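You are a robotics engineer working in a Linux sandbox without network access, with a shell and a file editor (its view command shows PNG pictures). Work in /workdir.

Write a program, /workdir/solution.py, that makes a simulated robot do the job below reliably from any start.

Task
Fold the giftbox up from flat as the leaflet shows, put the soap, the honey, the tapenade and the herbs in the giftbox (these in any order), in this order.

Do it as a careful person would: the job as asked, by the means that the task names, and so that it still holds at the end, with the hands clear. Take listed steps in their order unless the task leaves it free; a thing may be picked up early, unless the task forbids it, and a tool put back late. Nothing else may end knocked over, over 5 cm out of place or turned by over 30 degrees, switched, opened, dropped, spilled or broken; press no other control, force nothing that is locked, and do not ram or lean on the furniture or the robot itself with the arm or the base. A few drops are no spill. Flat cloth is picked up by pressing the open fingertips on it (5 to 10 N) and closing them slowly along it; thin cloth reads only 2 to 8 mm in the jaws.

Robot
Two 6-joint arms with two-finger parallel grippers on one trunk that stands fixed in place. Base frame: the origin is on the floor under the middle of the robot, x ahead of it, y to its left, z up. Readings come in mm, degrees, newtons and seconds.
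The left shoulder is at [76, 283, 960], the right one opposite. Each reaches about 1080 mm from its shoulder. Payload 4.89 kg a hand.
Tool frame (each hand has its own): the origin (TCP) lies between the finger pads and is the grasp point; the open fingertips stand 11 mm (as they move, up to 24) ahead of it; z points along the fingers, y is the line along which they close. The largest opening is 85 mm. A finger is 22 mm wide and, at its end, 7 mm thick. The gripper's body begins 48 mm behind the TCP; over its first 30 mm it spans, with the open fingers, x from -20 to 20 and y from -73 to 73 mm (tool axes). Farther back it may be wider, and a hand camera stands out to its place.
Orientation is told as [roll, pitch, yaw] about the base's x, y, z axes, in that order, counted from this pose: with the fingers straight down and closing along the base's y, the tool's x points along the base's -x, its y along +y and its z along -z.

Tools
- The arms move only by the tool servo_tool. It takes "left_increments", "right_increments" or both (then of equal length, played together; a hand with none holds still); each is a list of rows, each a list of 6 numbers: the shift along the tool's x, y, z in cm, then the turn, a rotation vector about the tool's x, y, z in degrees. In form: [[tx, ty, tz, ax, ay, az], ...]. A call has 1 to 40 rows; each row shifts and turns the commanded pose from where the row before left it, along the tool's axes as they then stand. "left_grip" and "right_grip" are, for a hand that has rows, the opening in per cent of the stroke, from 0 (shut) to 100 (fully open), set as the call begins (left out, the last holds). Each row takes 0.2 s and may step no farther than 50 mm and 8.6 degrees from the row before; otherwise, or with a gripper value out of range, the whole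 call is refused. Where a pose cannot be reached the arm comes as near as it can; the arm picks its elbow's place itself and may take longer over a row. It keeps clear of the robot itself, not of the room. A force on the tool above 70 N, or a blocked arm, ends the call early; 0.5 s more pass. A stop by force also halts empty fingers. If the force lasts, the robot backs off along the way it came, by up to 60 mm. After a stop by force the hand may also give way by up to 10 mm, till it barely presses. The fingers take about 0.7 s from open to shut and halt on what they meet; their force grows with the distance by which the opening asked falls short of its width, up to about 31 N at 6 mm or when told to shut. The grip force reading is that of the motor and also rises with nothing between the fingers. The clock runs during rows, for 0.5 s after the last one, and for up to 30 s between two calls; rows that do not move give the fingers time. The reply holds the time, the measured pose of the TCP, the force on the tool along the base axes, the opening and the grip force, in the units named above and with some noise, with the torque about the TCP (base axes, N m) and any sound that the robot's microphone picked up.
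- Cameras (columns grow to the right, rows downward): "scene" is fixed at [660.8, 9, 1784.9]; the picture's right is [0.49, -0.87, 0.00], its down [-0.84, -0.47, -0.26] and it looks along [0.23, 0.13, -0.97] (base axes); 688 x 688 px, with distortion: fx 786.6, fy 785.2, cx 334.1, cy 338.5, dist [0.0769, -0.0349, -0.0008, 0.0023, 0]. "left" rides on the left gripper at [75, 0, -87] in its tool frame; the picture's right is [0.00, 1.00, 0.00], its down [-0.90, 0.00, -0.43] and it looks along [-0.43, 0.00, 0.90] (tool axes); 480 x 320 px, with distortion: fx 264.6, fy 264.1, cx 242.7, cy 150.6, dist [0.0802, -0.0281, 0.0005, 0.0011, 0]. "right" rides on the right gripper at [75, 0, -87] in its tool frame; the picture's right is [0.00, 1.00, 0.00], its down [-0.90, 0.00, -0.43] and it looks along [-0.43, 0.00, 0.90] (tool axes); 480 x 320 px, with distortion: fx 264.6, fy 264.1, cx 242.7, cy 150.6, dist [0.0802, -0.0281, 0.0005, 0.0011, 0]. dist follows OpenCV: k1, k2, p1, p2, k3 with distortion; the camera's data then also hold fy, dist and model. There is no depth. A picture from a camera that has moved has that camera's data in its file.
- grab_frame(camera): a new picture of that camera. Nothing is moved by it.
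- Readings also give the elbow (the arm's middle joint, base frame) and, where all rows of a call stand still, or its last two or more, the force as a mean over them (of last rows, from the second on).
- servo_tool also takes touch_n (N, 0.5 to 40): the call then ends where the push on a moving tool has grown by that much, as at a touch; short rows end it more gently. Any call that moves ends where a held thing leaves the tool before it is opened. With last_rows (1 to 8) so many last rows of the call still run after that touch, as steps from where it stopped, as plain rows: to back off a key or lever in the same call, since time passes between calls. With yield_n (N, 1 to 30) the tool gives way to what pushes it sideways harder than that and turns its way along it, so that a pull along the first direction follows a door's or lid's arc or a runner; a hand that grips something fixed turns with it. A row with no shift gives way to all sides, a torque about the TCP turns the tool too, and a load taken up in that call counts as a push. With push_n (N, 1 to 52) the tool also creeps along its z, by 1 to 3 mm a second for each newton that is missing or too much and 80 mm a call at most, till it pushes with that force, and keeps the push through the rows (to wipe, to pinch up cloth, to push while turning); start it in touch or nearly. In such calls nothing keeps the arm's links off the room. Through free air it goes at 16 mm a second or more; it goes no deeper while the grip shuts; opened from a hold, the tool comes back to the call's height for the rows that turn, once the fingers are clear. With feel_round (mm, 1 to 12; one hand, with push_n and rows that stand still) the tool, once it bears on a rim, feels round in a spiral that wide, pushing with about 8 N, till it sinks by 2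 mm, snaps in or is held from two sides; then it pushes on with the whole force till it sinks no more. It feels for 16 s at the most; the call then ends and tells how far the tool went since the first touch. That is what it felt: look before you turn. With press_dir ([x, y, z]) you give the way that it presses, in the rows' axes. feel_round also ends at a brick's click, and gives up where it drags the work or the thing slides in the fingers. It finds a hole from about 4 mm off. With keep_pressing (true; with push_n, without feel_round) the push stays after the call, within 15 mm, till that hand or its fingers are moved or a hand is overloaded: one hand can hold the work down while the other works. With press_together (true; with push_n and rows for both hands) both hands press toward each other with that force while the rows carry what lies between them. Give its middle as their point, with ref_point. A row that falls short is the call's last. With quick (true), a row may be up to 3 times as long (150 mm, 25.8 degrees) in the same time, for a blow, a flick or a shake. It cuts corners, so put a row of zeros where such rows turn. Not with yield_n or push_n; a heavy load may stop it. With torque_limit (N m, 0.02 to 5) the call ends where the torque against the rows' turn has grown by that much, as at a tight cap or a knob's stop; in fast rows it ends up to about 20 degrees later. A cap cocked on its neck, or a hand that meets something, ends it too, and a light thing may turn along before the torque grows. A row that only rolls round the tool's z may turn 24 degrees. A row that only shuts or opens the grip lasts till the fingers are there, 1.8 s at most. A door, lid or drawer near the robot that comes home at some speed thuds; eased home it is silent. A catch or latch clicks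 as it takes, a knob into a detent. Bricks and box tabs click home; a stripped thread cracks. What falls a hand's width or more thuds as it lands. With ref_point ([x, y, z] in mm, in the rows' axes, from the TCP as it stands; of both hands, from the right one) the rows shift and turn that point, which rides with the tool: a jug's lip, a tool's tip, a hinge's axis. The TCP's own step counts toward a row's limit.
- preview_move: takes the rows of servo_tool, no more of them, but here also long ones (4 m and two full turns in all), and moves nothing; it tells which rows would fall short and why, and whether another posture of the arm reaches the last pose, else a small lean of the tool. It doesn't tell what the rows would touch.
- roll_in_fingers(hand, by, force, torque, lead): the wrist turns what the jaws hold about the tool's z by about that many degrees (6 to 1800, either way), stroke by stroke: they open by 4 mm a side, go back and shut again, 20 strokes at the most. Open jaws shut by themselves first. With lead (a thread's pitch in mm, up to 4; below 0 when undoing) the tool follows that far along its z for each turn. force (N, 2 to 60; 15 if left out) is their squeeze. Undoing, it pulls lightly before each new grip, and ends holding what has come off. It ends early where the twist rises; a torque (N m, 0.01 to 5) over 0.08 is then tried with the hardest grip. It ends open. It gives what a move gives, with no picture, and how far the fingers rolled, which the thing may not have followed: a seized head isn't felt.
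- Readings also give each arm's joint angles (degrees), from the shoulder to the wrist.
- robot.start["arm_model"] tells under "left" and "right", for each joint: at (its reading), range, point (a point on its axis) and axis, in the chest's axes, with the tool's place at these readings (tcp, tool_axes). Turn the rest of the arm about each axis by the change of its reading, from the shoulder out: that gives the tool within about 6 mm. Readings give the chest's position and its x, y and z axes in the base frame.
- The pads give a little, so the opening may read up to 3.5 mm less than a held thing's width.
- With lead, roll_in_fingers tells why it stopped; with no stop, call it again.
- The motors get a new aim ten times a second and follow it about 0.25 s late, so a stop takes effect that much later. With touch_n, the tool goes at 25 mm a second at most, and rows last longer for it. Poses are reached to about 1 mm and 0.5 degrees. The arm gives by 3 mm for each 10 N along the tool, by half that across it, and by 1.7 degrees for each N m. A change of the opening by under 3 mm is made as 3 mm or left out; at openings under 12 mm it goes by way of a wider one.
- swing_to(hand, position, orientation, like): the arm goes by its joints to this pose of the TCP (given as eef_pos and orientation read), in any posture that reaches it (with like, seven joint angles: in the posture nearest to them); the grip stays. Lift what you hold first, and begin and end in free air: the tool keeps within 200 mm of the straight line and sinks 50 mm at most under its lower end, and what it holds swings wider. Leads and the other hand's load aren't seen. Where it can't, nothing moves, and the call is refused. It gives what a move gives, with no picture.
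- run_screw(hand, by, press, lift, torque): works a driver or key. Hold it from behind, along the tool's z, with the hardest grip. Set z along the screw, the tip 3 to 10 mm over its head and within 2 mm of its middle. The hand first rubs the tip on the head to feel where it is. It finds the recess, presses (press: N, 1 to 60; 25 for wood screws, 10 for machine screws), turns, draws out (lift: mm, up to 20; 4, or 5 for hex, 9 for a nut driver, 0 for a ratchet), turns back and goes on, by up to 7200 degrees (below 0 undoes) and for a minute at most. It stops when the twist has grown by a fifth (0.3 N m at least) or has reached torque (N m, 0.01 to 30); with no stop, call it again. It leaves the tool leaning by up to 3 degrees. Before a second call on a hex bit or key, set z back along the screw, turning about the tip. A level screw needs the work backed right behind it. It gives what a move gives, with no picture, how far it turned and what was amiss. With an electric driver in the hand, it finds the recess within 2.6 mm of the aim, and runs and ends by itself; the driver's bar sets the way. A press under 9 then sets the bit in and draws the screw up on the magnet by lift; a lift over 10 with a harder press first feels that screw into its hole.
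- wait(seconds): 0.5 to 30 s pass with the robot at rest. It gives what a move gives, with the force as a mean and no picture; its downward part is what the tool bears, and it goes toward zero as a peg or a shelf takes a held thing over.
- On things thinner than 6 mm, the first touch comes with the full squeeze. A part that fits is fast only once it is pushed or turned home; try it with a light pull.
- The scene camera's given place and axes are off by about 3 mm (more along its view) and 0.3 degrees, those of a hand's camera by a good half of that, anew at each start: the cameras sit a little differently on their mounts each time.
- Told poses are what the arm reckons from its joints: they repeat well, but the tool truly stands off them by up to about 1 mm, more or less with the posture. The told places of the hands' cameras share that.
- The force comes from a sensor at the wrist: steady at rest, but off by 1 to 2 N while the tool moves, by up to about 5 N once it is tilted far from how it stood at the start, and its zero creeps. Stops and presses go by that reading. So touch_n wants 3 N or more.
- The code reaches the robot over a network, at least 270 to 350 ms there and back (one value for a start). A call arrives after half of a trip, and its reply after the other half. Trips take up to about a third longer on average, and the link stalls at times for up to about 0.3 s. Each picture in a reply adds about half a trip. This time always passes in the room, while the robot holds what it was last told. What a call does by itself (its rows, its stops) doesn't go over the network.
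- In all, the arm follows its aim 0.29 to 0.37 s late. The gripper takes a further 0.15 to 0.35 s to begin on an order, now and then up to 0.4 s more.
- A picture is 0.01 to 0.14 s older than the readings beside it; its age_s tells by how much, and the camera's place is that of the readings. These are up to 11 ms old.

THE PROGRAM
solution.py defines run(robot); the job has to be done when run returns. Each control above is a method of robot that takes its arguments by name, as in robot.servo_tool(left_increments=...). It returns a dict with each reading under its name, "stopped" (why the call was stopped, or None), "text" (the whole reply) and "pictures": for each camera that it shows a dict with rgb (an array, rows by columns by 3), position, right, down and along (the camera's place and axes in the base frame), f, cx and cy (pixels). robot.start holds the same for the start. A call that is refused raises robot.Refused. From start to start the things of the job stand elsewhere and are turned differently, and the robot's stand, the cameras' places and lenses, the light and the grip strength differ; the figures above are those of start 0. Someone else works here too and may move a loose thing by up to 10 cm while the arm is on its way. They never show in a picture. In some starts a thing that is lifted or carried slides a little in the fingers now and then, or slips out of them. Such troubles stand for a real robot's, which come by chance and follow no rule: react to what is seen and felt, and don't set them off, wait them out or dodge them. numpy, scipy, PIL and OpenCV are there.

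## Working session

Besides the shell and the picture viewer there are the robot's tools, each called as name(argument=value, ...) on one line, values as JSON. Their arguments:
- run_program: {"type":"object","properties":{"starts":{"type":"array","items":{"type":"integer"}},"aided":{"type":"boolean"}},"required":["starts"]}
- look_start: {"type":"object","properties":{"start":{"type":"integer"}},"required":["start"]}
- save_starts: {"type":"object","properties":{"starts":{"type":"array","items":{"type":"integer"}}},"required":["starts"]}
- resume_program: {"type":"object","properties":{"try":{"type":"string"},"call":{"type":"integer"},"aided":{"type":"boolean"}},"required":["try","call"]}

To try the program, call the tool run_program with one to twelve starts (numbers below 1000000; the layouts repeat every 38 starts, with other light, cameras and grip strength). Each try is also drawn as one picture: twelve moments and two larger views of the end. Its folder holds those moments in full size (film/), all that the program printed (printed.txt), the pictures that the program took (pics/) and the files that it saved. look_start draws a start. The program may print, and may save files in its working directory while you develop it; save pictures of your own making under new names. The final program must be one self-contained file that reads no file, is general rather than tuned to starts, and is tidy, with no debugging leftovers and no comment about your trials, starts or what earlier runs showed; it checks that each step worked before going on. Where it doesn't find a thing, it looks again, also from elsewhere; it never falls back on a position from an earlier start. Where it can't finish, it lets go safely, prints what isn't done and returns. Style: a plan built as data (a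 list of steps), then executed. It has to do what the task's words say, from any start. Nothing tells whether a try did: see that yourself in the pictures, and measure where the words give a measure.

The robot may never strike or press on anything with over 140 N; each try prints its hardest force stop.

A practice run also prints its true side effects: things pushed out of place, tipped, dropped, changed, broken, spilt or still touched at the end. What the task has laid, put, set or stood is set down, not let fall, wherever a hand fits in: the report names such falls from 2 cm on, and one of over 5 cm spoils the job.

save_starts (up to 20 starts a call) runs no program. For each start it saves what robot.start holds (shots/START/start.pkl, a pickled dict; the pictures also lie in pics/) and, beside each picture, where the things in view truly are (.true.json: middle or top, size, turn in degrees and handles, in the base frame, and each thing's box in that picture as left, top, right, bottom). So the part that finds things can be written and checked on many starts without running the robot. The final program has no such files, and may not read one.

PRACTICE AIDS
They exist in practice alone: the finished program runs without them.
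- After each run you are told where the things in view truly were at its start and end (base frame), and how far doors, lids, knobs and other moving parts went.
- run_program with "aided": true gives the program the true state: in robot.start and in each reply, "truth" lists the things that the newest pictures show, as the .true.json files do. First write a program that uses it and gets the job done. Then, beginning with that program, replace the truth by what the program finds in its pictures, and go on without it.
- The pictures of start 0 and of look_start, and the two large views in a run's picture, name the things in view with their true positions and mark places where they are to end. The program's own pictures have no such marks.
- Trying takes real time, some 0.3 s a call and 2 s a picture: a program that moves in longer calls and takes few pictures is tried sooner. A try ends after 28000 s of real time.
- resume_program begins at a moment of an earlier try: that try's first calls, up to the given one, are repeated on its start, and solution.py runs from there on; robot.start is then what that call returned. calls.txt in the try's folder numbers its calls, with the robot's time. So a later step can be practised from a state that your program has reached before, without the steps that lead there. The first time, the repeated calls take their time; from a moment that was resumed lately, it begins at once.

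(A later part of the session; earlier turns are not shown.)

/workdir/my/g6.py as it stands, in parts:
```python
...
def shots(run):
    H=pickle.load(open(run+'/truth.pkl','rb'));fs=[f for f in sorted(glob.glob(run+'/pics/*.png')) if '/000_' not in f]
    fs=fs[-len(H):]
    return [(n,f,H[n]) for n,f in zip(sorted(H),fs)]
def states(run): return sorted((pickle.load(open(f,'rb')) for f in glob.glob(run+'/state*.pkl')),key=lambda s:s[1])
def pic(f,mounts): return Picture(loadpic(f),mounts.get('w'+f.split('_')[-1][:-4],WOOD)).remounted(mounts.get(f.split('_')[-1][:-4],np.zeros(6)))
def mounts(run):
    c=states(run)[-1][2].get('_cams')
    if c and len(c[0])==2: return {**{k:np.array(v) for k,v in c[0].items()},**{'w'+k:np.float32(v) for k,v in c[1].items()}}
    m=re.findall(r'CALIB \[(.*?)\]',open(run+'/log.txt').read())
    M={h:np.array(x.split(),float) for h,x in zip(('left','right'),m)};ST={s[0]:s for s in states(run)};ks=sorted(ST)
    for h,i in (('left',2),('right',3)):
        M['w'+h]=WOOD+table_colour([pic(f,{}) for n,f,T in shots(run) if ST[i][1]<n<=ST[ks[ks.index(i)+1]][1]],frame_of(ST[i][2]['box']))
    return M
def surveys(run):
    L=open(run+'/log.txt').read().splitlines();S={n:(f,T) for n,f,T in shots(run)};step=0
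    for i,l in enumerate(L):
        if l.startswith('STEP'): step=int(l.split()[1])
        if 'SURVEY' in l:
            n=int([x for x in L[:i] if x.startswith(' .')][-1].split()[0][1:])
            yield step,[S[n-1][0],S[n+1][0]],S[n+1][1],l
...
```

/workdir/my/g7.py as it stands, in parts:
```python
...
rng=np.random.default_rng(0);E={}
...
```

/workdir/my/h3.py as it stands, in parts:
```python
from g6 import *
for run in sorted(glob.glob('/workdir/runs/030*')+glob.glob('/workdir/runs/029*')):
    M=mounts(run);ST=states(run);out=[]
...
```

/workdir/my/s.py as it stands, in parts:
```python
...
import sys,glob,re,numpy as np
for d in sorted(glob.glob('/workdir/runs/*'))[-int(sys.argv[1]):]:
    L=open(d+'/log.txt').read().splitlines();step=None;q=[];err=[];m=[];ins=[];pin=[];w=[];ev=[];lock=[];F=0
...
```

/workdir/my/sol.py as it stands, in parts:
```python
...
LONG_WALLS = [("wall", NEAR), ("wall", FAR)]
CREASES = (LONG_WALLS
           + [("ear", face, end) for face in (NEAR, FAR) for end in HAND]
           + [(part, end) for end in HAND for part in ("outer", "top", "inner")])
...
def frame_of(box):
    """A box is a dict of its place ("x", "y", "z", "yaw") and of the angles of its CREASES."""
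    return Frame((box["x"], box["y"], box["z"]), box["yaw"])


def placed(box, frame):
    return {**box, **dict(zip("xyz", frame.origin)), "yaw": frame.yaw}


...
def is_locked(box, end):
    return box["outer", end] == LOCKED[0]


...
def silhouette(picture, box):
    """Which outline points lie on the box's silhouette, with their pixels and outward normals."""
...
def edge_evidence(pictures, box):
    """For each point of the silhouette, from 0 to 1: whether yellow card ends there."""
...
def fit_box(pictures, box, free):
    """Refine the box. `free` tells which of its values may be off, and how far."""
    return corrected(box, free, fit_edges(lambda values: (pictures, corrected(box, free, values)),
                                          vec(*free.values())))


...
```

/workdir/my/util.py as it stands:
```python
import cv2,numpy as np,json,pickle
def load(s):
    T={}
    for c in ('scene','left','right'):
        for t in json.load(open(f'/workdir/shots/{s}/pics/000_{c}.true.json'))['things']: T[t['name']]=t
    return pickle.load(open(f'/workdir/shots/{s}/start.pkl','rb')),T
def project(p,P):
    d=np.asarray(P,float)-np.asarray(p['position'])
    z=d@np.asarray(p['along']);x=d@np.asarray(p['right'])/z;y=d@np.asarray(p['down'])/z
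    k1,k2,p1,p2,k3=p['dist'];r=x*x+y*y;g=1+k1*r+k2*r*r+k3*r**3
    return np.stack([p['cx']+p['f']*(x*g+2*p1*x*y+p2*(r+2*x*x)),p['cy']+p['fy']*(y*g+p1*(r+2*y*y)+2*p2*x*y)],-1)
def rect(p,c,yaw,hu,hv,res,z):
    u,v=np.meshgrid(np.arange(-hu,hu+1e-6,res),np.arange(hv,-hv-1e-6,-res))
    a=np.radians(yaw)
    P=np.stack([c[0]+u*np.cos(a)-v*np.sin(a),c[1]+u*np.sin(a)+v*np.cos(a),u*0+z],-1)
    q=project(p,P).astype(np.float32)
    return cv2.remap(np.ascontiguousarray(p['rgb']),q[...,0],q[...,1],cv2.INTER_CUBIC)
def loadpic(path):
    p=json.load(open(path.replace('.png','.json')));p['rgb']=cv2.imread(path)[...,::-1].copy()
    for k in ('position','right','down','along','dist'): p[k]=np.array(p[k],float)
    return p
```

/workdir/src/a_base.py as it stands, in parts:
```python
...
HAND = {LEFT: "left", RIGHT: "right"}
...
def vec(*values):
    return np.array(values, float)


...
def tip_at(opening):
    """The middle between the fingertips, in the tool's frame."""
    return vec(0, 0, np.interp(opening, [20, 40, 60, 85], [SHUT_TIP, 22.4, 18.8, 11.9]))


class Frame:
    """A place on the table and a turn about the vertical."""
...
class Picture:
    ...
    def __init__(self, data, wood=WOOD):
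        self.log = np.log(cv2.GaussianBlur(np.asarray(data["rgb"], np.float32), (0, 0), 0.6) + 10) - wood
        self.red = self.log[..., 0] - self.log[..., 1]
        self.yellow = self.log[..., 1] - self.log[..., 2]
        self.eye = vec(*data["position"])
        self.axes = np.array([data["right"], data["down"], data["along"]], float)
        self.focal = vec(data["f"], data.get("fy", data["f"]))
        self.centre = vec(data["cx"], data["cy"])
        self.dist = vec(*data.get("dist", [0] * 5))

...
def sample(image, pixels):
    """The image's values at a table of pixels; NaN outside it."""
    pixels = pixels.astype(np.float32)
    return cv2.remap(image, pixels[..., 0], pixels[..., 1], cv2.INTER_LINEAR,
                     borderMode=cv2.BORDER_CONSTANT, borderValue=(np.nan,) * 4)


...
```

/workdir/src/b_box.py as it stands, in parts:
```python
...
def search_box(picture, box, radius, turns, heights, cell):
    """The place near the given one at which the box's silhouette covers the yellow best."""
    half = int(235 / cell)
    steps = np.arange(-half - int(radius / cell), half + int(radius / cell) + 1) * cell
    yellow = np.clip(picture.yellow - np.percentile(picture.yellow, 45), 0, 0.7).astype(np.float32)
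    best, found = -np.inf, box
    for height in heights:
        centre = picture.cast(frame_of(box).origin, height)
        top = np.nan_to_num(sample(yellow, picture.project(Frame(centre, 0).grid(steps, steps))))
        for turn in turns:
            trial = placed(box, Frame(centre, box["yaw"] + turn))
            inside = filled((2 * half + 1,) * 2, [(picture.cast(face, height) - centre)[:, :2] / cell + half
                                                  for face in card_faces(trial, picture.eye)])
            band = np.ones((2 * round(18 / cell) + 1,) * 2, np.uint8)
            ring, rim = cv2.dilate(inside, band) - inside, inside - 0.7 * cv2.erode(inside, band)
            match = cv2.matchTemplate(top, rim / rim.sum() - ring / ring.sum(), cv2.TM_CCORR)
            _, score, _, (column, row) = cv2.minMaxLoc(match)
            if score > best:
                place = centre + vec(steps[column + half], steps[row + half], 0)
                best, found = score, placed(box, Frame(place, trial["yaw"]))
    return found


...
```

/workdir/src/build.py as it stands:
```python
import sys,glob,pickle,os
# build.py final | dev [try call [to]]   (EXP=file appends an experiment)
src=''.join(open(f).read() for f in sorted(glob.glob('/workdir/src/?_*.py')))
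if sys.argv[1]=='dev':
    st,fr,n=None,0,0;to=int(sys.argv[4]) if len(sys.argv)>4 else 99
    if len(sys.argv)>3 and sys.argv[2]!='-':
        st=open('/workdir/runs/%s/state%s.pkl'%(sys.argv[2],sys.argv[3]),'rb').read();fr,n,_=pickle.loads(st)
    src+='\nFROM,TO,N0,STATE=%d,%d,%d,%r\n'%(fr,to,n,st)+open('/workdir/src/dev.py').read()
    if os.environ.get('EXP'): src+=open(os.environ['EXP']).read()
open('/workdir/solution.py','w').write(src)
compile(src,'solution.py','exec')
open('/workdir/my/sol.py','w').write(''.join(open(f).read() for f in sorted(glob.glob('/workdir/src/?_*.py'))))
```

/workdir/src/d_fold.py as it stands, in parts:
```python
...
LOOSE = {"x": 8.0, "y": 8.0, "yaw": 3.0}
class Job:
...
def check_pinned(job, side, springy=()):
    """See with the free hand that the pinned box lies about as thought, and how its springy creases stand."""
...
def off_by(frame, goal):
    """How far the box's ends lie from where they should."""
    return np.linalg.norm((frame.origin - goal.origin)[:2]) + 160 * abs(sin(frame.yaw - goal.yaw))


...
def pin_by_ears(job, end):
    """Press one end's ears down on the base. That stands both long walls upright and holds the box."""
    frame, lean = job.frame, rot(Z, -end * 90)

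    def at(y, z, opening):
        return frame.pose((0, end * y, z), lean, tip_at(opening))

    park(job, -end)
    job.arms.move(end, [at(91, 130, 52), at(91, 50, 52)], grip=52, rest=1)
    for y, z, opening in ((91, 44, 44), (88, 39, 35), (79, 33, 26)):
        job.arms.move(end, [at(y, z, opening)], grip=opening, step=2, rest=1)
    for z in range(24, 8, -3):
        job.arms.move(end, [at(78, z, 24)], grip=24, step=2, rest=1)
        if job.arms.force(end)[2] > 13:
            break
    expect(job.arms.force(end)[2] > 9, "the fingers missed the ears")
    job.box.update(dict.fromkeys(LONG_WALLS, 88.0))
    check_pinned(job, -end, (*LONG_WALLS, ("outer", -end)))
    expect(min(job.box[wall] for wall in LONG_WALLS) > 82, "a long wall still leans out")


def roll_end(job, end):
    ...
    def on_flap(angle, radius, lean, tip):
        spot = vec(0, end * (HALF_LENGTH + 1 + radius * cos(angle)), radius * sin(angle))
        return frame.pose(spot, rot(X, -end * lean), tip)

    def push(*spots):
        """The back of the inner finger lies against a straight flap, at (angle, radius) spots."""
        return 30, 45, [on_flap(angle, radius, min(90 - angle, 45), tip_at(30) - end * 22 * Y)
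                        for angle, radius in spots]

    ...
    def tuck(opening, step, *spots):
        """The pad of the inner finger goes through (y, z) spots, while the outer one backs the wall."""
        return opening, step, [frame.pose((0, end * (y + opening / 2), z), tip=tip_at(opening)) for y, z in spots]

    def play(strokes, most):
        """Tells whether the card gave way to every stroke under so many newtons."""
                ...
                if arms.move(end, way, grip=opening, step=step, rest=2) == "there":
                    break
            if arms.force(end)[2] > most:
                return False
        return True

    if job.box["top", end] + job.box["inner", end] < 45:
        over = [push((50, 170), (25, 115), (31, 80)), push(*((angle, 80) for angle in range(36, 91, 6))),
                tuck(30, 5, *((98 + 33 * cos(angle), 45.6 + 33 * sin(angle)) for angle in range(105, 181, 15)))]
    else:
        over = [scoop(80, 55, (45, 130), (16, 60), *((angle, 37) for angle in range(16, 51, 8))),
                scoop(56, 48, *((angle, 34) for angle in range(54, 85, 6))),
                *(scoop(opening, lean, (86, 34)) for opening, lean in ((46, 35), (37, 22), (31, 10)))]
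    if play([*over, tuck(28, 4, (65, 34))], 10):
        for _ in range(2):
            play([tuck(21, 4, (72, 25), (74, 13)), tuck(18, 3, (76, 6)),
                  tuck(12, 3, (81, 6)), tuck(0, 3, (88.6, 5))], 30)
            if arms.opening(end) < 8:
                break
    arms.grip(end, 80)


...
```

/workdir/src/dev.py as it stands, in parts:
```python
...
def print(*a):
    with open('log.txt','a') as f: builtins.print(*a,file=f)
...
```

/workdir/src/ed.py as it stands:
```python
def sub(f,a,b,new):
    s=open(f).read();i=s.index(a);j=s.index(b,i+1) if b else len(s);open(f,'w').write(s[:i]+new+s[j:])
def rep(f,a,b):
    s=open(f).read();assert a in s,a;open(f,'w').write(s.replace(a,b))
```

```bash
cd /workdir/runs; grep "STEP 11" -B1 -A24 038_start12/log.txt | sed -n 1,62p | cut -c1-190
```

```text
  SURVEYr q0.84 [679.6  52.2 765.1] -0.9 w-1=71 w+1=73 o+1=36 o-1=40 ERR [1.6 2.2 0.1] 0.1 BW=72 FW=71 LBE=84 LFE=84 LOW=40 RBE=82 RFE=82 ROW=40
STEP 11 roll the left end wall over and lock it call 158 t 351.4
 .159 r [677.9 -37.6 835.2] F [0.5 0.1 0.1] w 52.0 oF 0.0 
 .160 r [678.1 -38.5 832.3] F [-0.4 -0.1  3.3] w 43.9 oF 0.1 
 .161 r [678.1 -35.7 828.4] F [ 1.  -0.6  3.6] w 34.1 oF 0.1 
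 .162 r [677.7 -26.4 823. ] F [0.4 0.6 2.9] w 26.5 oF 0.1 
 .163 r [678.6 -24.8 818.8] F [ 0.3  0.5 12.5] w 24.7 oF 0.0 
 .164 r [679.1 -24.9 817.6] F [ 0.3 -0.3 16.4] w 25.2 oF 0.0 
 .165 l [ 682.8  193.  1001.2] F [-0.2 -1.1  0. ] w 85.3 oF 13.6 
  PIN q0.86 [680.   44.1 765.1] -0.7 w-1=85 w+1=96 o+1=29 o-1=40 ERR [ 1.  -5.9  0.1] 0.3
 .167 l [681.7 235.3 806.6] F [-0.5 -0.6 -0.5] w 30.4 oF 12.9  BW=92 FW=92
 .168 l [681.4 158.3 869.6] F [-0.9  0.3  0.5] w 29.9 oF 12.8  ROW=90
 .169 l [681.5 123.8 834.6] F [0.3 0.8 3.3] w 30.4 oF 12.7  ROW=90 RWT=78
 .170 l [681.3 124.3 833.8] F [-5.6  4.1 26. ] w 28.3 oF 11.8  ROW=91 RWT=84
 .171 l [681.5 124.6 834.2] F [-0.2 -0.5  0.5] w 80.1 oF 12.7  ROW=53 RWT=46
 .172 l [580.1 399.4 989.6] F [-0.4 -0.6  0.8] w 79.6 oF 12.0 
 .173 r [678.2 -26.1 939.3] F [0.5 0.5 0.1] w 23.1 oF -0.2 
 .174 r [ 605.8  118.3 1029. ] F [ 0.1 -0.5 -0.3] w 85.3 oF 0.2 
 .176 r [ 700.4  -30.6 1037.1] F [0.1 0.6 0.1] w 85.3 oF 0.0 
  SURVEYr q0.95 [678.2  51.2 765.1] -0.7 w-1=77 w+1=78 o+1=57 o-1=41 ERR [0.2 1.2 0.1] 0.3 BW=76 FW=77 LBE=84 LFE=85 LOW=40 RBE=83 RFE=82 ROW=51 RWT=45
  TROUBLE Trouble('the end wall sprang open again')
Trouble when trying to roll the left end wall over and lock it: the end wall sprang open again.
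 .178 r [ 580.6 -300.4  999.1] F [ 0.3  0.  -0.1] w 85.3 oF 0.3 
 .179 l [ 604.7  -23.5 1029.2] F [0.2 0.2 0.5] w 85.3 oF -0.1 
 .181 l [ 698.8  126.3 1036.7] F [-0.3 -0.9  0.2] w 85.3 oF 0.1 
  SURVEYl q0.87 [683.7  53.3 765.1] -1.4 w-1=71 w+1=87 o+1=64 o-1=35 ERR [5.7 3.3 0.1] -0.4 BW=76 FW=77 LBE=84 LFE=85 LOW=40 RBE=83 RFE=82 ROW=51 RWT=45
STEP 11 roll the left end wall over and lock it call 182 t 406.5
 .183 l [579.4 399.8 997.6] F [ 0.2 -1.3  0.1] w 85.3 oF -0.2 
 .184 r [681.2 -36.9 835.6] F [0.4 0.3 0.3] w 52.5 oF 0.5 
 .185 r [681.2 -38.2 832.1] F [0.4 0.3 1.1] w 44.5 oF 0.6 
 .186 r [682.2 -34.7 828.9] F [ 0.6 -0.2  3.5] w 35.1 oF 0.4 
 .187 r [681.5 -25.5 822.7] F [ 0.8 -0.3  4.9] w 26.8 oF 0.6 
 .188 r [683.  -23.9 817.1] F [ 1.5 -0.3 10.7] w 24.7 oF 0.7 
 .189 r [683.3 -23.9 816.8] F [ 1.   0.6 16. ] w 24.7 oF 0.5 
 .190 l [687.6 193.8 999.8] F [-0.5 -0.1  0.5] w 85.3 oF 16.7 
  PIN q0.93 [683.2  62.1 765.1] 0.3 w-1=87 w+1=100 o+1=65 o-1=35 ERR [ 5.2 12.1  0.1] 1.3
 .192 l [682.2 165.2 833.4] F [-0.5 -1.1 -1.1] w 80.3 oF 14.7  ROW=50
 .193 l [683.3 152.4 833.8] F [-0.9  0.  -0.7] w 56.4 oF 14.9  ROW=65
 .194 l [682.8 149.3 829.9] F [-0.7 -0.3  0.4] w 46.3 oF 3.7 stopped in row 4 (left hand): the held thing left the tool ROW=66 RWT=45
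 .195 r [683.2 -23.8 816.4] F [ 0.3  0.9 16. ] w 24.7 oF -0.2  ROW=66 RWT=45
 .196 l [682.3 149.2 830.2] F [-0.6 -0.1 -1. ] w 46.3 oF 15.7  ROW=66 RWT=45
 .197 l [682.7 147.5 826.9] F [-1.1 -0.4 -0.1] w 37.2 oF 15.7  ROW=66
 .198 l [682.7 145.3 824.6] F [-0.2  0.1  0.5] w 31.7 oF 15.6  ROW=67
 .199 l [682.7 141.  822.5] F [-0.3 -0.1  0.4] w 28.3 oF 15.5  ROW=71
 .200 l [682.6 147.  803. ] F [-3.1  0.8  5. ] w 22.1 oF 15.3  ROW=67
 .201 l [682.7 147.5 802.9] F [-4.1  1.4 19.2] w 20.3 oF 14.9  ROW=67
 .202 l [682.7 145.5 804.6] F [-4.9 -9.5 21.7] w 16.1 oF 14.7  ROW=74
 .203 l [683.5 146.2 807.2] F [ -4.5 -11.   28.9] w 5.2 oF 11.7  ROW=88
 .204 l [684.1 146.2 808. ] F [-0.1 -0.6  0.4] w 80.1 oF 11.1  ROW=53
 .205 l [578.9 403.  990.7] F [-0.1 -0.5 -0.1] w 80.1 oF 10.8 
 .206 r [681.9 -25.1 939. ] F [ 0.   0.2 -0.3] w 23.1 oF 0.4 
--
  SURVEYl q0.78 [684.8  53.1 765.1] -1.8 w-1=88 w+1=88 o+1=90 o-1=44 ERR [ 5.8 -1.9  0.1] -1.8 BW=76 FW=77 LBE=84 LFE=85 LOW=40 RBE=83 RFE=82 RIW=-14 ROW=51 RWT=42
STEP 11 roll the left end wall over and lock it call 217 t 486.1
 .218 l [ 579.1  399.8 1000.4] F [-0.5 -0.6  0.3] w 85.3 oF 0.3 
 .219 r [682.4 -37.3 834.9] F [ 0.5  0.  -0.1] w 52.5 oF 0.7 
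 .220 r [681.7 -37.5 831.3] F [-0.1  0.4  1.3] w 44.5 oF 0.5 
 .221 r [683.  -35.5 828.6] F [ 0.6 -0.8  3.8] w 35.6 oF 0.6 
 .222 r [682.3 -26.3 823. ] F [ 0.6 -0.4  3.7] w 25.5 oF 0.6 
 .223 r [683.8 -24.7 817.9] F [ 1.9  0.4 11.1] w 24.7 oF 1.0 
 .224 r [684.  -24.3 816.8] F [ 0.6  0.  15.5] w 24.7 oF 0.7 
 .225 l [689.8 193.  999.3] F [-1.3 -0.1  0.3] w 85.3 oF 14.9 
```

```bash
cd /workdir/my; cat > h4.py <<'E'
from g6 import *
def truebox(T,z):
    g=T['giftbox'];sw=g['yaw']>0;b=placed({},Frame((*g['centre'][:2],z),g['yaw']%180-90))
    for n in CREASES:
        E=lambda e:'left' if (e>0)!=sw else 'right';F=lambda f:'back' if (f>0)!=sw else 'front'
        nm={'wall':lambda:F(n[1])+' wall','ear':lambda:E(n[2])+' '+F(n[1])+' ear','outer':lambda:E(n[1])+' outer wall','top':lambda:E(n[1])+' wall top','inner':lambda:E(n[1])+' inner wall'}[n[0]]()
        b[n]=T.get('giftbox '+nm,{'now':0})['now']
    return b
if __name__=='__main__':
  run='/workdir/runs/'+sys.argv[1];M=mounts(run);S={n:(f,T) for n,f,T in shots(run)};ims=[]
  for n in map(int,sys.argv[2:]):
    f,T=S[n];p=pic(f,M);im=cv2.imread(f);y=cv2.cvtColor(np.uint8(np.clip(p.yellow*170+40,0,255)),cv2.COLOR_GRAY2BGR)
    for q in silhouette(p,truebox(T,765))[1]: cv2.circle(y,tuple(q.round().astype(int).tolist()),0,(0,0,255),-1)
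    ims.append(np.hstack([im,y])[:230])
  cv2.imwrite('v.jpg',np.vstack(ims))
E
python3 h4.py 038_start12 156 158 166
```

```text
(no output)
```

View /workdir/my/v.jpg

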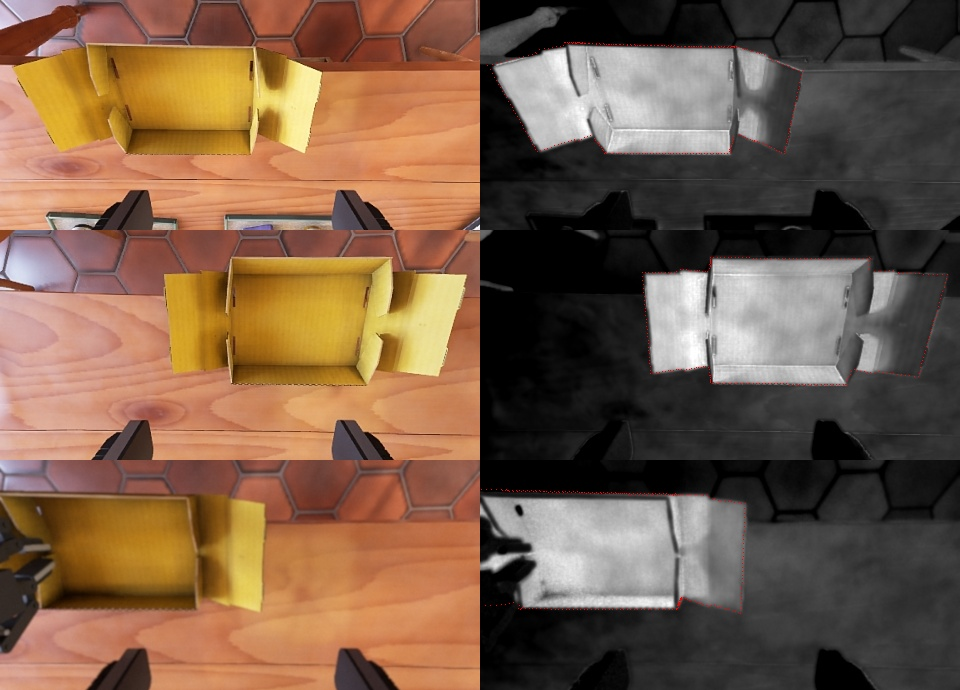

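```bash
cd /workdir/my; nproc; grep -n "yellow\|\.red" ../src/c_goods.py; cat > h5.py <<'E'
from h4 import *
from multiprocessing import Pool
def job(run):
    M=mounts(run);ST=states(run);out=[];rng=np.random.default_rng(0)
    try: SV=list(surveys(run))
    except KeyError: return []
    for step,fs,T,l in SV:
        nx=[s for s in ST if s[0]==min(step+1,17)]
        if step<4 or not nx or 'LIW=7' in l: continue
        if step==11 and 'o+1=90' not in l: continue
        if step==12 and 'o-1=90' not in l: continue
        if step in (9,10) and ('o-1' if step==9 else 'o+1') not in l: continue
        g=T['giftbox'];box=nx[0][2]['box'];true=Frame((*g['centre'][:2],box['z']),g['yaw']%180-90)
        b0=placed(box,Frame(true.origin+(*rng.normal(0,2,2),0),true.yaw+rng.normal(0,.7)))
        for e in HAND:
            if 10<b0['outer',e]<89: b0['outer',e]=41.
        row=[]
        for k in (0,.5,1):
            ps=[pic(f,M) for f in fs]
            for p in ps: p.yellow=p.yellow-k*p.red
            b=fit_box(ps,b0,LOOSE)
            sp=[('outer',e) for e in HAND if not is_locked(b,e)]
            if len(sp)==2: sp+=LONG_WALLS
            b=fit_box(ps,b,{**LOOSE,**{n:3. for n in sp if b[n]>10}})
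            row.append([edge_evidence(ps,b).mean(),*(frame_of(b).origin-true.origin)[:2],b['yaw']-true.yaw])
        out.append((run[14:],step,row))
    return out
if __name__=='__main__':
    runs=[r for r in sorted(glob.glob('/workdir/runs/*')) if r[14:17] in sys.argv[1:]]
    R=sum(Pool(4).map(job,runs),[])
    for lo,hi in ((4,8),(9,10),(11,11),(12,17)):
        A=np.array([r[2] for r in R if lo<=r[1]<=hi]);print('steps',lo,hi,len(A))
        for k in range(3): print('  k',k,'q min %.2f mean %.2f'%(A[:,k,0].min(),A[:,k,0].mean()),'mean',A[:,k,1:].mean(0),'sd',np.array2string(A[:,k,1:].std(0),precision=2),'max',np.abs(A[:,k,1:]).max(0))
E
time python3 h5.py 028 030 038
```

```text
2
15:    colour: object                   # from a picture's red and yellow: 1 on its colour, 0 elsewhere
20:            lambda red, yellow: -1.1 - 4.5 * yellow, (29, 26))
22:             lambda red, yellow: np.minimum(5 * (yellow - red) - 0.75, 10 * red + 4.2), (26, -44))
24:                lambda red, yellow: 3 * red - 0.75, (-27, -44))
26:             lambda red, yellow: np.minimum(-1.75 - 6 * red, 5 * yellow + 1.1), (-27, 36))
31:    return np.clip(good.colour(picture.red, picture.yellow), 0, 1).astype(np.float32)
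103:    card = filled(picture.red.shape, [picture.project(face) for face in card_faces(box, picture.eye)])
123:    not_card = picture.yellow - picture.red - picture.log[..., 2] < 1.1
steps 4 8 80
  k 0 q min 0.92 mean 0.99 mean [-0.3  0.2  0.2] sd [0.87 0.56 0.26] max [2.6 1.9 0.7]
  k 1 q min 0.93 mean 0.99 mean [-0.3  0.2  0.2] sd [0.82 0.55 0.26] max [2.4 1.7 0.7]
  k 2 q min 0.94 mean 1.00 mean [-0.3  0.1  0.2] sd [0.73 0.57 0.27] max [1.8 1.6 0.7]
steps 9 10 32
  k 0 q min 0.83 mean 0.97 mean [-0.1  0.3  0.1] sd [0.96 0.72 0.27] max [2.  2.2 0.5]
  k 1 q min 0.91 mean 0.99 mean [-0.2  0.3  0.1] sd [0.92 0.7  0.26] max [1.9 2.2 0.5]
  k 2 q min 0.98 mean 1.00 mean [-0.2  0.3  0.1] sd [0.89 0.74 0.25] max [1.9 2.1 0.5]
steps 11 11 12
  k 0 q min 0.98 mean 0.99 mean [-0.8  1.4  0.3] sd [0.86 0.66 0.46] max [2.3 2.4 1.2]
  k 1 q min 0.98 mean 0.99 mean [-0.8  1.4  0.3] sd [0.84 0.68 0.47] max [2.3 2.4 1.2]
  k 2 q min 0.98 mean 0.99 mean [-0.8  1.4  0.3] sd [0.83 0.68 0.46] max [2.3 2.4 1.2]
steps 12 17 74
  k 0 q min 0.87 mean 0.96 mean [-0.7  0.4  0.1] sd [1.29 0.91 0.34] max [6.4 4.5 0.9]
  k 1 q min 0.87 mean 0.98 mean [-0.6 -0.1  0.1] sd [0.99 0.68 0.43] max [3.1 2.1 2.2]
  k 2 q min 0.91 mean 0.99 mean [-0.6 -0.1  0.1] sd [0.93 0.68 0.33] max [3.  2.  0.8]
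real	1m47.517s
user	3m23.159s
sys	0m1.072s
```

```bash
cd /workdir/src && python3 - <<'E'
from ed import *
rep('a_base.py','''        self.eye = vec(*data["position"])
''','''        self.card = self.yellow - self.red
        self.eye = vec(*data["position"])
''')
s=open('b_box.py').read()
s=s.replace('picture.yellow','picture.card').replace('yellow = np.clip(picture.card','card = np.clip(picture.card').replace('sample(yellow,','sample(card,').replace("covers the yellow best","covers the yellow card best")
open('b_box.py','w').write(s)
rep('c_goods.py','picture.yellow - picture.red - picture.log','picture.card - picture.log')
rep('d_fold.py','check_pinned(job, -end, (*LONG_WALLS, ("outer", -end)))','check_pinned(job, -end, LONG_WALLS)')
rep('d_fold.py','''        return 30, 45, [on_flap(angle, radius, min(90 - angle, 45), tip_at(30) - end * 22 * Y)''','''        return 36, 45, [on_flap(angle, radius, min(90 - angle, 45), tip_at(36) - end * 25 * Y)''')
rep('d_fold.py','tuck(30, 5, *((98','tuck(36, 5, *((98')
rep('d_fold.py','((46, 35), (37, 22), (31, 10))','((47, 32), (40, 16))')
rep('d_fold.py','''    if play([*over, tuck(28, 4, (65, 34))], 10):
        for _ in range(2):
            play([tuck(21, 4, (72, 25), (74, 13)), tuck(18, 3, (76, 6)),''','''    if play([*over, tuck(36, 4, (64, 34))], 10):
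        for _ in range(2):
            play([tuck(28, 4, (66, 30)), tuck(21, 4, (72, 25), (74, 13)), tuck(18, 3, (76, 6)),''')
E
python3 build.py dev; cd ../my; cat g5.py | head -40; ls ../shots | wc -l; cat > h1.py <<'E'
from h4 import *
for run in sorted(glob.glob('/workdir/runs/030*')+glob.glob('/workdir/runs/038*')):
    M=mounts(run);S={n:(f,T) for n,f,T in shots(run)}
    st=[s for s in states(run) if s[0]==11][0]
    n=min(k for k in S if k>st[1]);f,T=S[n];p=pic(f,M);box=st[2]['box'];g=T['giftbox']
    ps=[pic(S[k][0],M) for k in sorted(k for k in S if k<=st[1])[-2:]]
    box=fit_box(ps,box,{**LOOSE,**{n:3. for n in LONG_WALLS+[('outer',1),('outer',-1)]}})
    b={**box,('wall',1):88,('wall',-1):88}
    b=fit_box([p],b,LOOSE)
    b=fit_box([p],b,{**LOOSE,('wall',1):6.,('wall',-1):6.})
    out=['q%.2f'%edge_evidence([p],b).mean(),(frame_of(b).origin-g['centre'])[:2],'%.1f'%(b['yaw']-(g['yaw']%180-90)),'near %.0f far %.0f off %.1f'%(b['wall',-1],b['wall',1],off_by(frame_of(b),frame_of(box)))]
    print(run[-11:],n,'moved',(np.array(g['centre'])-frame_of(box).origin)[:2],'%.1f'%(g['yaw']%180-90-box['yaw']),*out)
E
python3 h1.py
```

```text
from util import *
import time
from sol import *
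np.set_printoptions(precision=1,suppress=True)
P=lambda n:Picture(loadpic('/workdir/runs/026_start2/pics/%s.png'%n))
bench=Frame((628.7,49.3,765),-1.1);box=placed(dict.fromkeys(CREASES,0.),Frame((685,48,765),-1.6))
for g,a,b,c,t in ((SOAP,'080_left','083_left','085_left',(948,257)),(HONEY,'107_left','110_left','112_left',(940,367)),(TAPENADE,'135_right','137_right','139_right',(936,-92)),(HERBS,'160_right','163_left','165_left',(938,18))):
    t0=time.time();l=search_good(P(a),g,bench,box);l2=fit_good([P(b),P(c)],g,l)
    print(g.name,frame_of(l2).origin-(*t,773),l2['swell'],l2['match'],time.time()-t0)
40
030_start16 169 moved [0.8 0.9] 0.2 q0.98 [-0.6  1.9] 0.1 near 87 far 91 off 3.8
030_start22 166 moved [0.1 0.3] -0.5 q0.97 [0.7 2.6] 0.8 near 88 far 94 off 3.9
030_start24 175 moved [-3.  -0.8] -2.1 q0.98 [0.4 1.5] 0.4 near 88 far 78 off 7.5
030_start33 180 moved [-4.2 -4.6] 3.3 q0.97 [1.7 2.3] 1.0 near 90 far 95 off 15.5
/030_start4 184 moved [-0.3  0.6] -0.1 q0.96 [3.6 1.7] 2.1 near 83 far 98 off 9.7
/030_start5 156 moved [1.3 1. ] 0.0 q0.97 [0.1 1.1] 0.4 near 88 far 94 off 3.6
/030_start8 165 moved [ 0.1 -0.2] -0.5 q0.97 [0.6 2.3] 0.5 near 88 far 92 off 2.5
/030_start9 184 moved [-0.2 -0.4] -0.3 q0.97 [0.4 2.1] 0.2 near 87 far 92 off 1.8
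038_start10 170 moved [-0.3  0.1] 0.1 q0.97 [2.8 1.6] 1.6 near 86 far 98 off 7.7
038_start12 166 moved [-0.1 -2.1] -0.2 q0.96 [3.2 3.4] 1.6 near 85 far 99 off 7.2
038_start14 155 moved [ 0.3 -1.7] 0.3 q0.98 [0.3 4.3] -0.0 near 88 far 93 off 3.5
038_start15 156 moved [ 0.1 -0.7] -0.3 q0.97 [0.6 1.7] 0.0 near 89 far 93 off 2.0
/038_start5 156 moved [0.4 0.7] -0.2 q0.97 [0.2 1.2] 0.5 near 88 far 94 off 3.0
/038_start8 166 moved [ 0.6 -0.1] -0.5 q0.97 [0.5 2.7] 0.5 near 88 far 92 off 3.1
```

```bash
cd /workdir/src; wc -l *.py; cat a_base.py
```

```text
  252 a_base.py
  202 b_box.py
   12 build.py
  127 c_goods.py
  423 d_fold.py
   90 dev.py
  144 e_pack.py
    4 ed.py
   79 f_plan.py
 1333 total
"""Fold the giftbox up from flat, then put the soap, the honey, the tapenade and the herbs in it.

Lengths are in mm and angles in degrees. In the box's own frame, x runs across the box away from
the robot, y along it to the left, and z up from the table. The blank is folded at the table's
front edge, where a finger can get under the panels that overhang it.
"""
from copy import copy
from dataclasses import dataclass
from itertools import chain

import cv2
import numpy as np
from scipy.optimize import least_squares
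from scipy.spatial.transform import Rotation

LEFT, RIGHT = 1, -1
FAR, NEAR = 1, -1
HAND = {LEFT: "left", RIGHT: "right"}
X, Y, Z = np.eye(3)
UPRIGHT = np.eye(3)
FINGERS_DOWN = np.diag([-1.0, 1.0, -1.0])
SHUT_TIP = 23.8                      # the shut fingertips stand this far ahead of the TCP
WIDE_OPEN = 85.0
HAND_CAMERA = np.array([75.0, 0.0, -87.0])
WOOD = np.log(np.float32([205, 140, 100]))   # about how the table top looks


class Trouble(Exception):
    """A step did not go as planned."""


# ---------------------------------------------------------------- geometry

def vec(*values):
    return np.array(values, float)


def cos(angle):
    return np.cos(np.radians(angle))


def sin(angle):
    return np.sin(np.radians(angle))


def rot(axis, angle):
    return Rotation.from_rotvec(axis * np.radians(angle)).as_matrix()


def tip_at(opening):
    """The middle between the fingertips, in the tool's frame."""
    return vec(0, 0, np.interp(opening, [20, 40, 60, 85], [SHUT_TIP, 22.4, 18.8, 11.9]))


class Frame:
    """A place on the table and a turn about the vertical."""

    def __init__(self, origin, yaw):
        self.origin, self.yaw, self.axes = vec(*origin), yaw, rot(Z, yaw)

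    def point(self, local):
        return self.origin + np.asarray(local, float) @ self.axes.T

    def local(self, point):
        return (point - self.origin) @ self.axes

    def pose(self, local, lean=UPRIGHT, tip=(0, 0, SHUT_TIP)):
        """The TCP pose that brings the tool's point `tip` to `local`, with the hand so leant."""
        axes = self.axes @ lean @ FINGERS_DOWN
        return self.point(local) - axes @ vec(*tip), axes

    def toward(self, other, share):
        return Frame(self.origin + share * (other.origin - self.origin),
                     self.yaw + share * (other.yaw - self.yaw))

    def grid(self, xs, ys):
        x, y = np.meshgrid(xs, ys)
        return self.point(np.stack([x, y, np.zeros_like(x)], -1))


# ---------------------------------------------------------------- the arms

class Arms:
    """Moves one hand at a time through absolute poses, and keeps the latest readings."""

    def __init__(self, robot):
        self.robot = robot
        self.readings = dict(robot.start)
        self.aim = {side: self.pose(side) for side in HAND}
        self.mounts = {}             # how far each camera sits off its told place
        self.woods = {}              # the table's colour in each camera
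        self.grips = dict.fromkeys(HAND, WIDE_OPEN)   # the openings last asked for
        self.clicks = 0              # heard so far

    def pose(self, side):
        turn = Rotation.from_euler("xyz", self.readings[HAND[side] + "_orientation"], degrees=True)
        return vec(*self.readings[HAND[side] + "_eef_pos"]), turn.as_matrix() @ FINGERS_DOWN

    def force(self, side):
        return vec(*self.readings[HAND[side] + "_force"])

    def opening(self, side):
        return self.readings[HAND[side] + "_grip_width"]

    def look(self, camera):
        picture = Picture(self.robot.grab_frame(camera=camera)["pictures"][camera], self.woods.get(camera, WOOD))
        return picture.remounted(self.mounts.get(camera, np.zeros(6)))

    def move(self, side, poses, grip=None, step=45.0, rest=0, touch=None):
        """Go through the poses. Tells how it ended: "there", "touch" or "slip"."""
        path = [self.aim[side]]
        for place, axes in poses:
            start, start_axes = path[-1]
            turn = Rotation.from_matrix(start_axes.T @ axes).as_rotvec()
            rows = max(np.linalg.norm(place - start) / step, np.degrees(np.linalg.norm(turn)) / 8, 1)
            for share in np.linspace(0, 1, int(np.ceil(rows)) + 1)[1:]:
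                path.append((start + share * (place - start),
                             start_axes @ Rotation.from_rotvec(share * turn).as_matrix()))
        path += path[-1:] * rest
        for first in range(0, len(path) - 1, 40):
            end = self._play(side, path[first:first + 41], grip, touch)
            if end != "there":
                return end
        return "there"

    def shift(self, side, by, **how):
        place, axes = self.aim[side]
        return self.move(side, [(place + by, axes)], **how)

    def grip(self, side, opening):
        return self.move(side, [self.aim[side]], grip=opening, rest=5)

    def _play(self, side, path, grip, touch):
        rows = [[*(axes.T @ (to - at) / 10).tolist(),
                 *Rotation.from_matrix(axes.T @ to_axes).as_rotvec(degrees=True).tolist()]
                for (at, axes), (to, to_axes) in zip(path, path[1:])]
        order = {HAND[side] + "_increments": rows}
        if grip is not None:
            self.grips[side] = grip
            order[HAND[side] + "_grip"] = float(np.clip(100 * grip / WIDE_OPEN, 0, 100))
        if touch:
            order["touch_n"] = touch
        reply = self.robot.servo_tool(**order)
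        self.readings.update(reply)
        self.clicks += sum(line.count("click") for line in reply["text"].splitlines() if line.startswith("heard"))
        return self._stopped(side, path, reply["stopped"]) if reply["stopped"] else self._arrived(side, *path[-1])

    def _arrived(self, side, place, axes):
        """A hand that bears on nothing shows where the robot truly aims it."""
        miss, force = self.pose(side)[0] - place, np.linalg.norm(self.force(side))
        if np.linalg.norm(miss) > 15 + 0.7 * force:
            self.aim[side] = self.pose(side)
            raise Trouble(f"the {HAND[side]} hand fell short of its aim")
        self.aim[side] = place + (0.7 if force < 2.5 else 0) * miss, axes
        return "there"

    def _stopped(self, side, path, why):
        """Any stop but a touch relaxes both arms, so the other hand has to press anew."""
        if "row's line" in why:
            self.aim[side] = nearest_on(path, self.pose(side)[0])
            return "touch"
        pressing, self.aim = self.aim[-side], {each: self.pose(each) for each in HAND}
        if "left the tool" not in why:
            raise Trouble(why)
        if np.linalg.norm(pressing[0] - self.aim[-side][0]) > 2:
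            self.move(-side, [pressing], rest=1)
        return "slip"


def nearest_on(path, place):
    """The pose on a path that lies nearest to a place."""
    poses = []
    for (start, _), (end, axes) in zip(path, path[1:]):
        way = end - start
        poses.append((start + way * np.clip((place - start) @ way / max(way @ way, 1e-9), 0, 1), axes))
    return min(poses, key=lambda pose: np.linalg.norm(pose[0] - place))


def view_pose(frame, distance, tilt):
    """The pose from which a hand's camera sees the frame's origin clear of the fingers."""
    sight = vec(-sin(13), 0, cos(13))
    return frame.pose((0, 0, 0), rot(Y, -tilt), HAND_CAMERA + distance * sight)


# ---------------------------------------------------------------- pictures

class Picture:
    """A camera's picture with its geometry. Colours are logarithms, counted from the table's wood."""

    def __init__(self, data, wood=WOOD):
        self.log = np.log(cv2.GaussianBlur(np.asarray(data["rgb"], np.float32), (0, 0), 0.6) + 10) - wood
        self.red = self.log[..., 0] - self.log[..., 1]
        self.yellow = self.log[..., 1] - self.log[..., 2]
        self.card = self.yellow - self.red
        self.eye = vec(*data["position"])
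        self.axes = np.array([data["right"], data["down"], data["along"]], float)
        self.focal = vec(data["f"], data.get("fy", data["f"]))
        self.centre = vec(data["cx"], data["cy"])
        self.dist = vec(*data.get("dist", [0] * 5))

    def remounted(self, error):
        """The same picture, with the camera shifted and turned along its own axes."""
        other = copy(self)
        other.eye = self.eye + error[:3] @ self.axes
        other.axes = Rotation.from_rotvec(error[3:], degrees=True).as_matrix() @ self.axes
        return other

    def project(self, points):
        seen = (points - self.eye) @ self.axes.T
        depth = np.maximum(seen[..., 2], 1.0)
        x, y = seen[..., 0] / depth, seen[..., 1] / depth
        k1, k2, p1, p2, k3 = self.dist
        r = np.minimum(x * x + y * y, 2.0)
        gain = 1 + r * (k1 + r * (k2 + r * k3))
        bent = np.stack([x * gain + 2 * p1 * x * y + p2 * (r + 2 * x * x),
                         y * gain + 2 * p2 * x * y + p1 * (r + 2 * y * y)], -1)
        return self.centre + self.focal * np.clip(bent, -5, 5)

    def cast(self, points, height):
        """Where the lines of sight through the points meet a level plane."""
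        return self.eye + (points - self.eye) * (height - self.eye[2]) / (points[..., 2:] - self.eye[2])


def sample(image, pixels):
    """The image's values at a table of pixels; NaN outside it."""
    pixels = pixels.astype(np.float32)
    return cv2.remap(image, pixels[..., 0], pixels[..., 1], cv2.INTER_LINEAR,
                     borderMode=cv2.BORDER_CONSTANT, borderValue=(np.nan,) * 4)


def table_colour(pictures, frame):
    """The colour of the table top beside and behind a place."""
    spots = np.vstack([frame.grid(np.linspace(0, 130, 14), [-240, -220, 220, 240]),
                       frame.grid(np.linspace(125, 170, 14), np.arange(-150, 151, 50))])
    return np.nanmedian([sample(picture.log, picture.project(spots)) for picture in pictures], (0, 1, 2))


def find_table_edge(picture, near, reach, step):
    """The straight step from the dark floor to the light table top, as a frame on it, or None."""
    light = picture.log @ np.float32([1, 1, -1])
    xs, ys = np.arange(-reach, reach, step), np.arange(-330, 331, 6.0)
    best, edge = 0.08, None
    for turn in np.arange(-4, 4.01, 0.1) * step:
        frame = Frame(near.origin, near.yaw + turn)
        top = sample(light, picture.project(frame.grid(xs, ys)))
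        rise = np.minimum(top[:, 6:-2] - top[:, 2:-6], top[:, 8:] - top[:, :-8])
        score = np.nansum(0.4 * np.tanh(rise / 0.4), 0) / np.maximum(np.isfinite(rise).sum(0), 50)
        if score.max() > best:
            best, edge = score.max(), Frame(frame.point((xs[score.argmax() + 4], 0, 0)), frame.yaw)
    return edge
```

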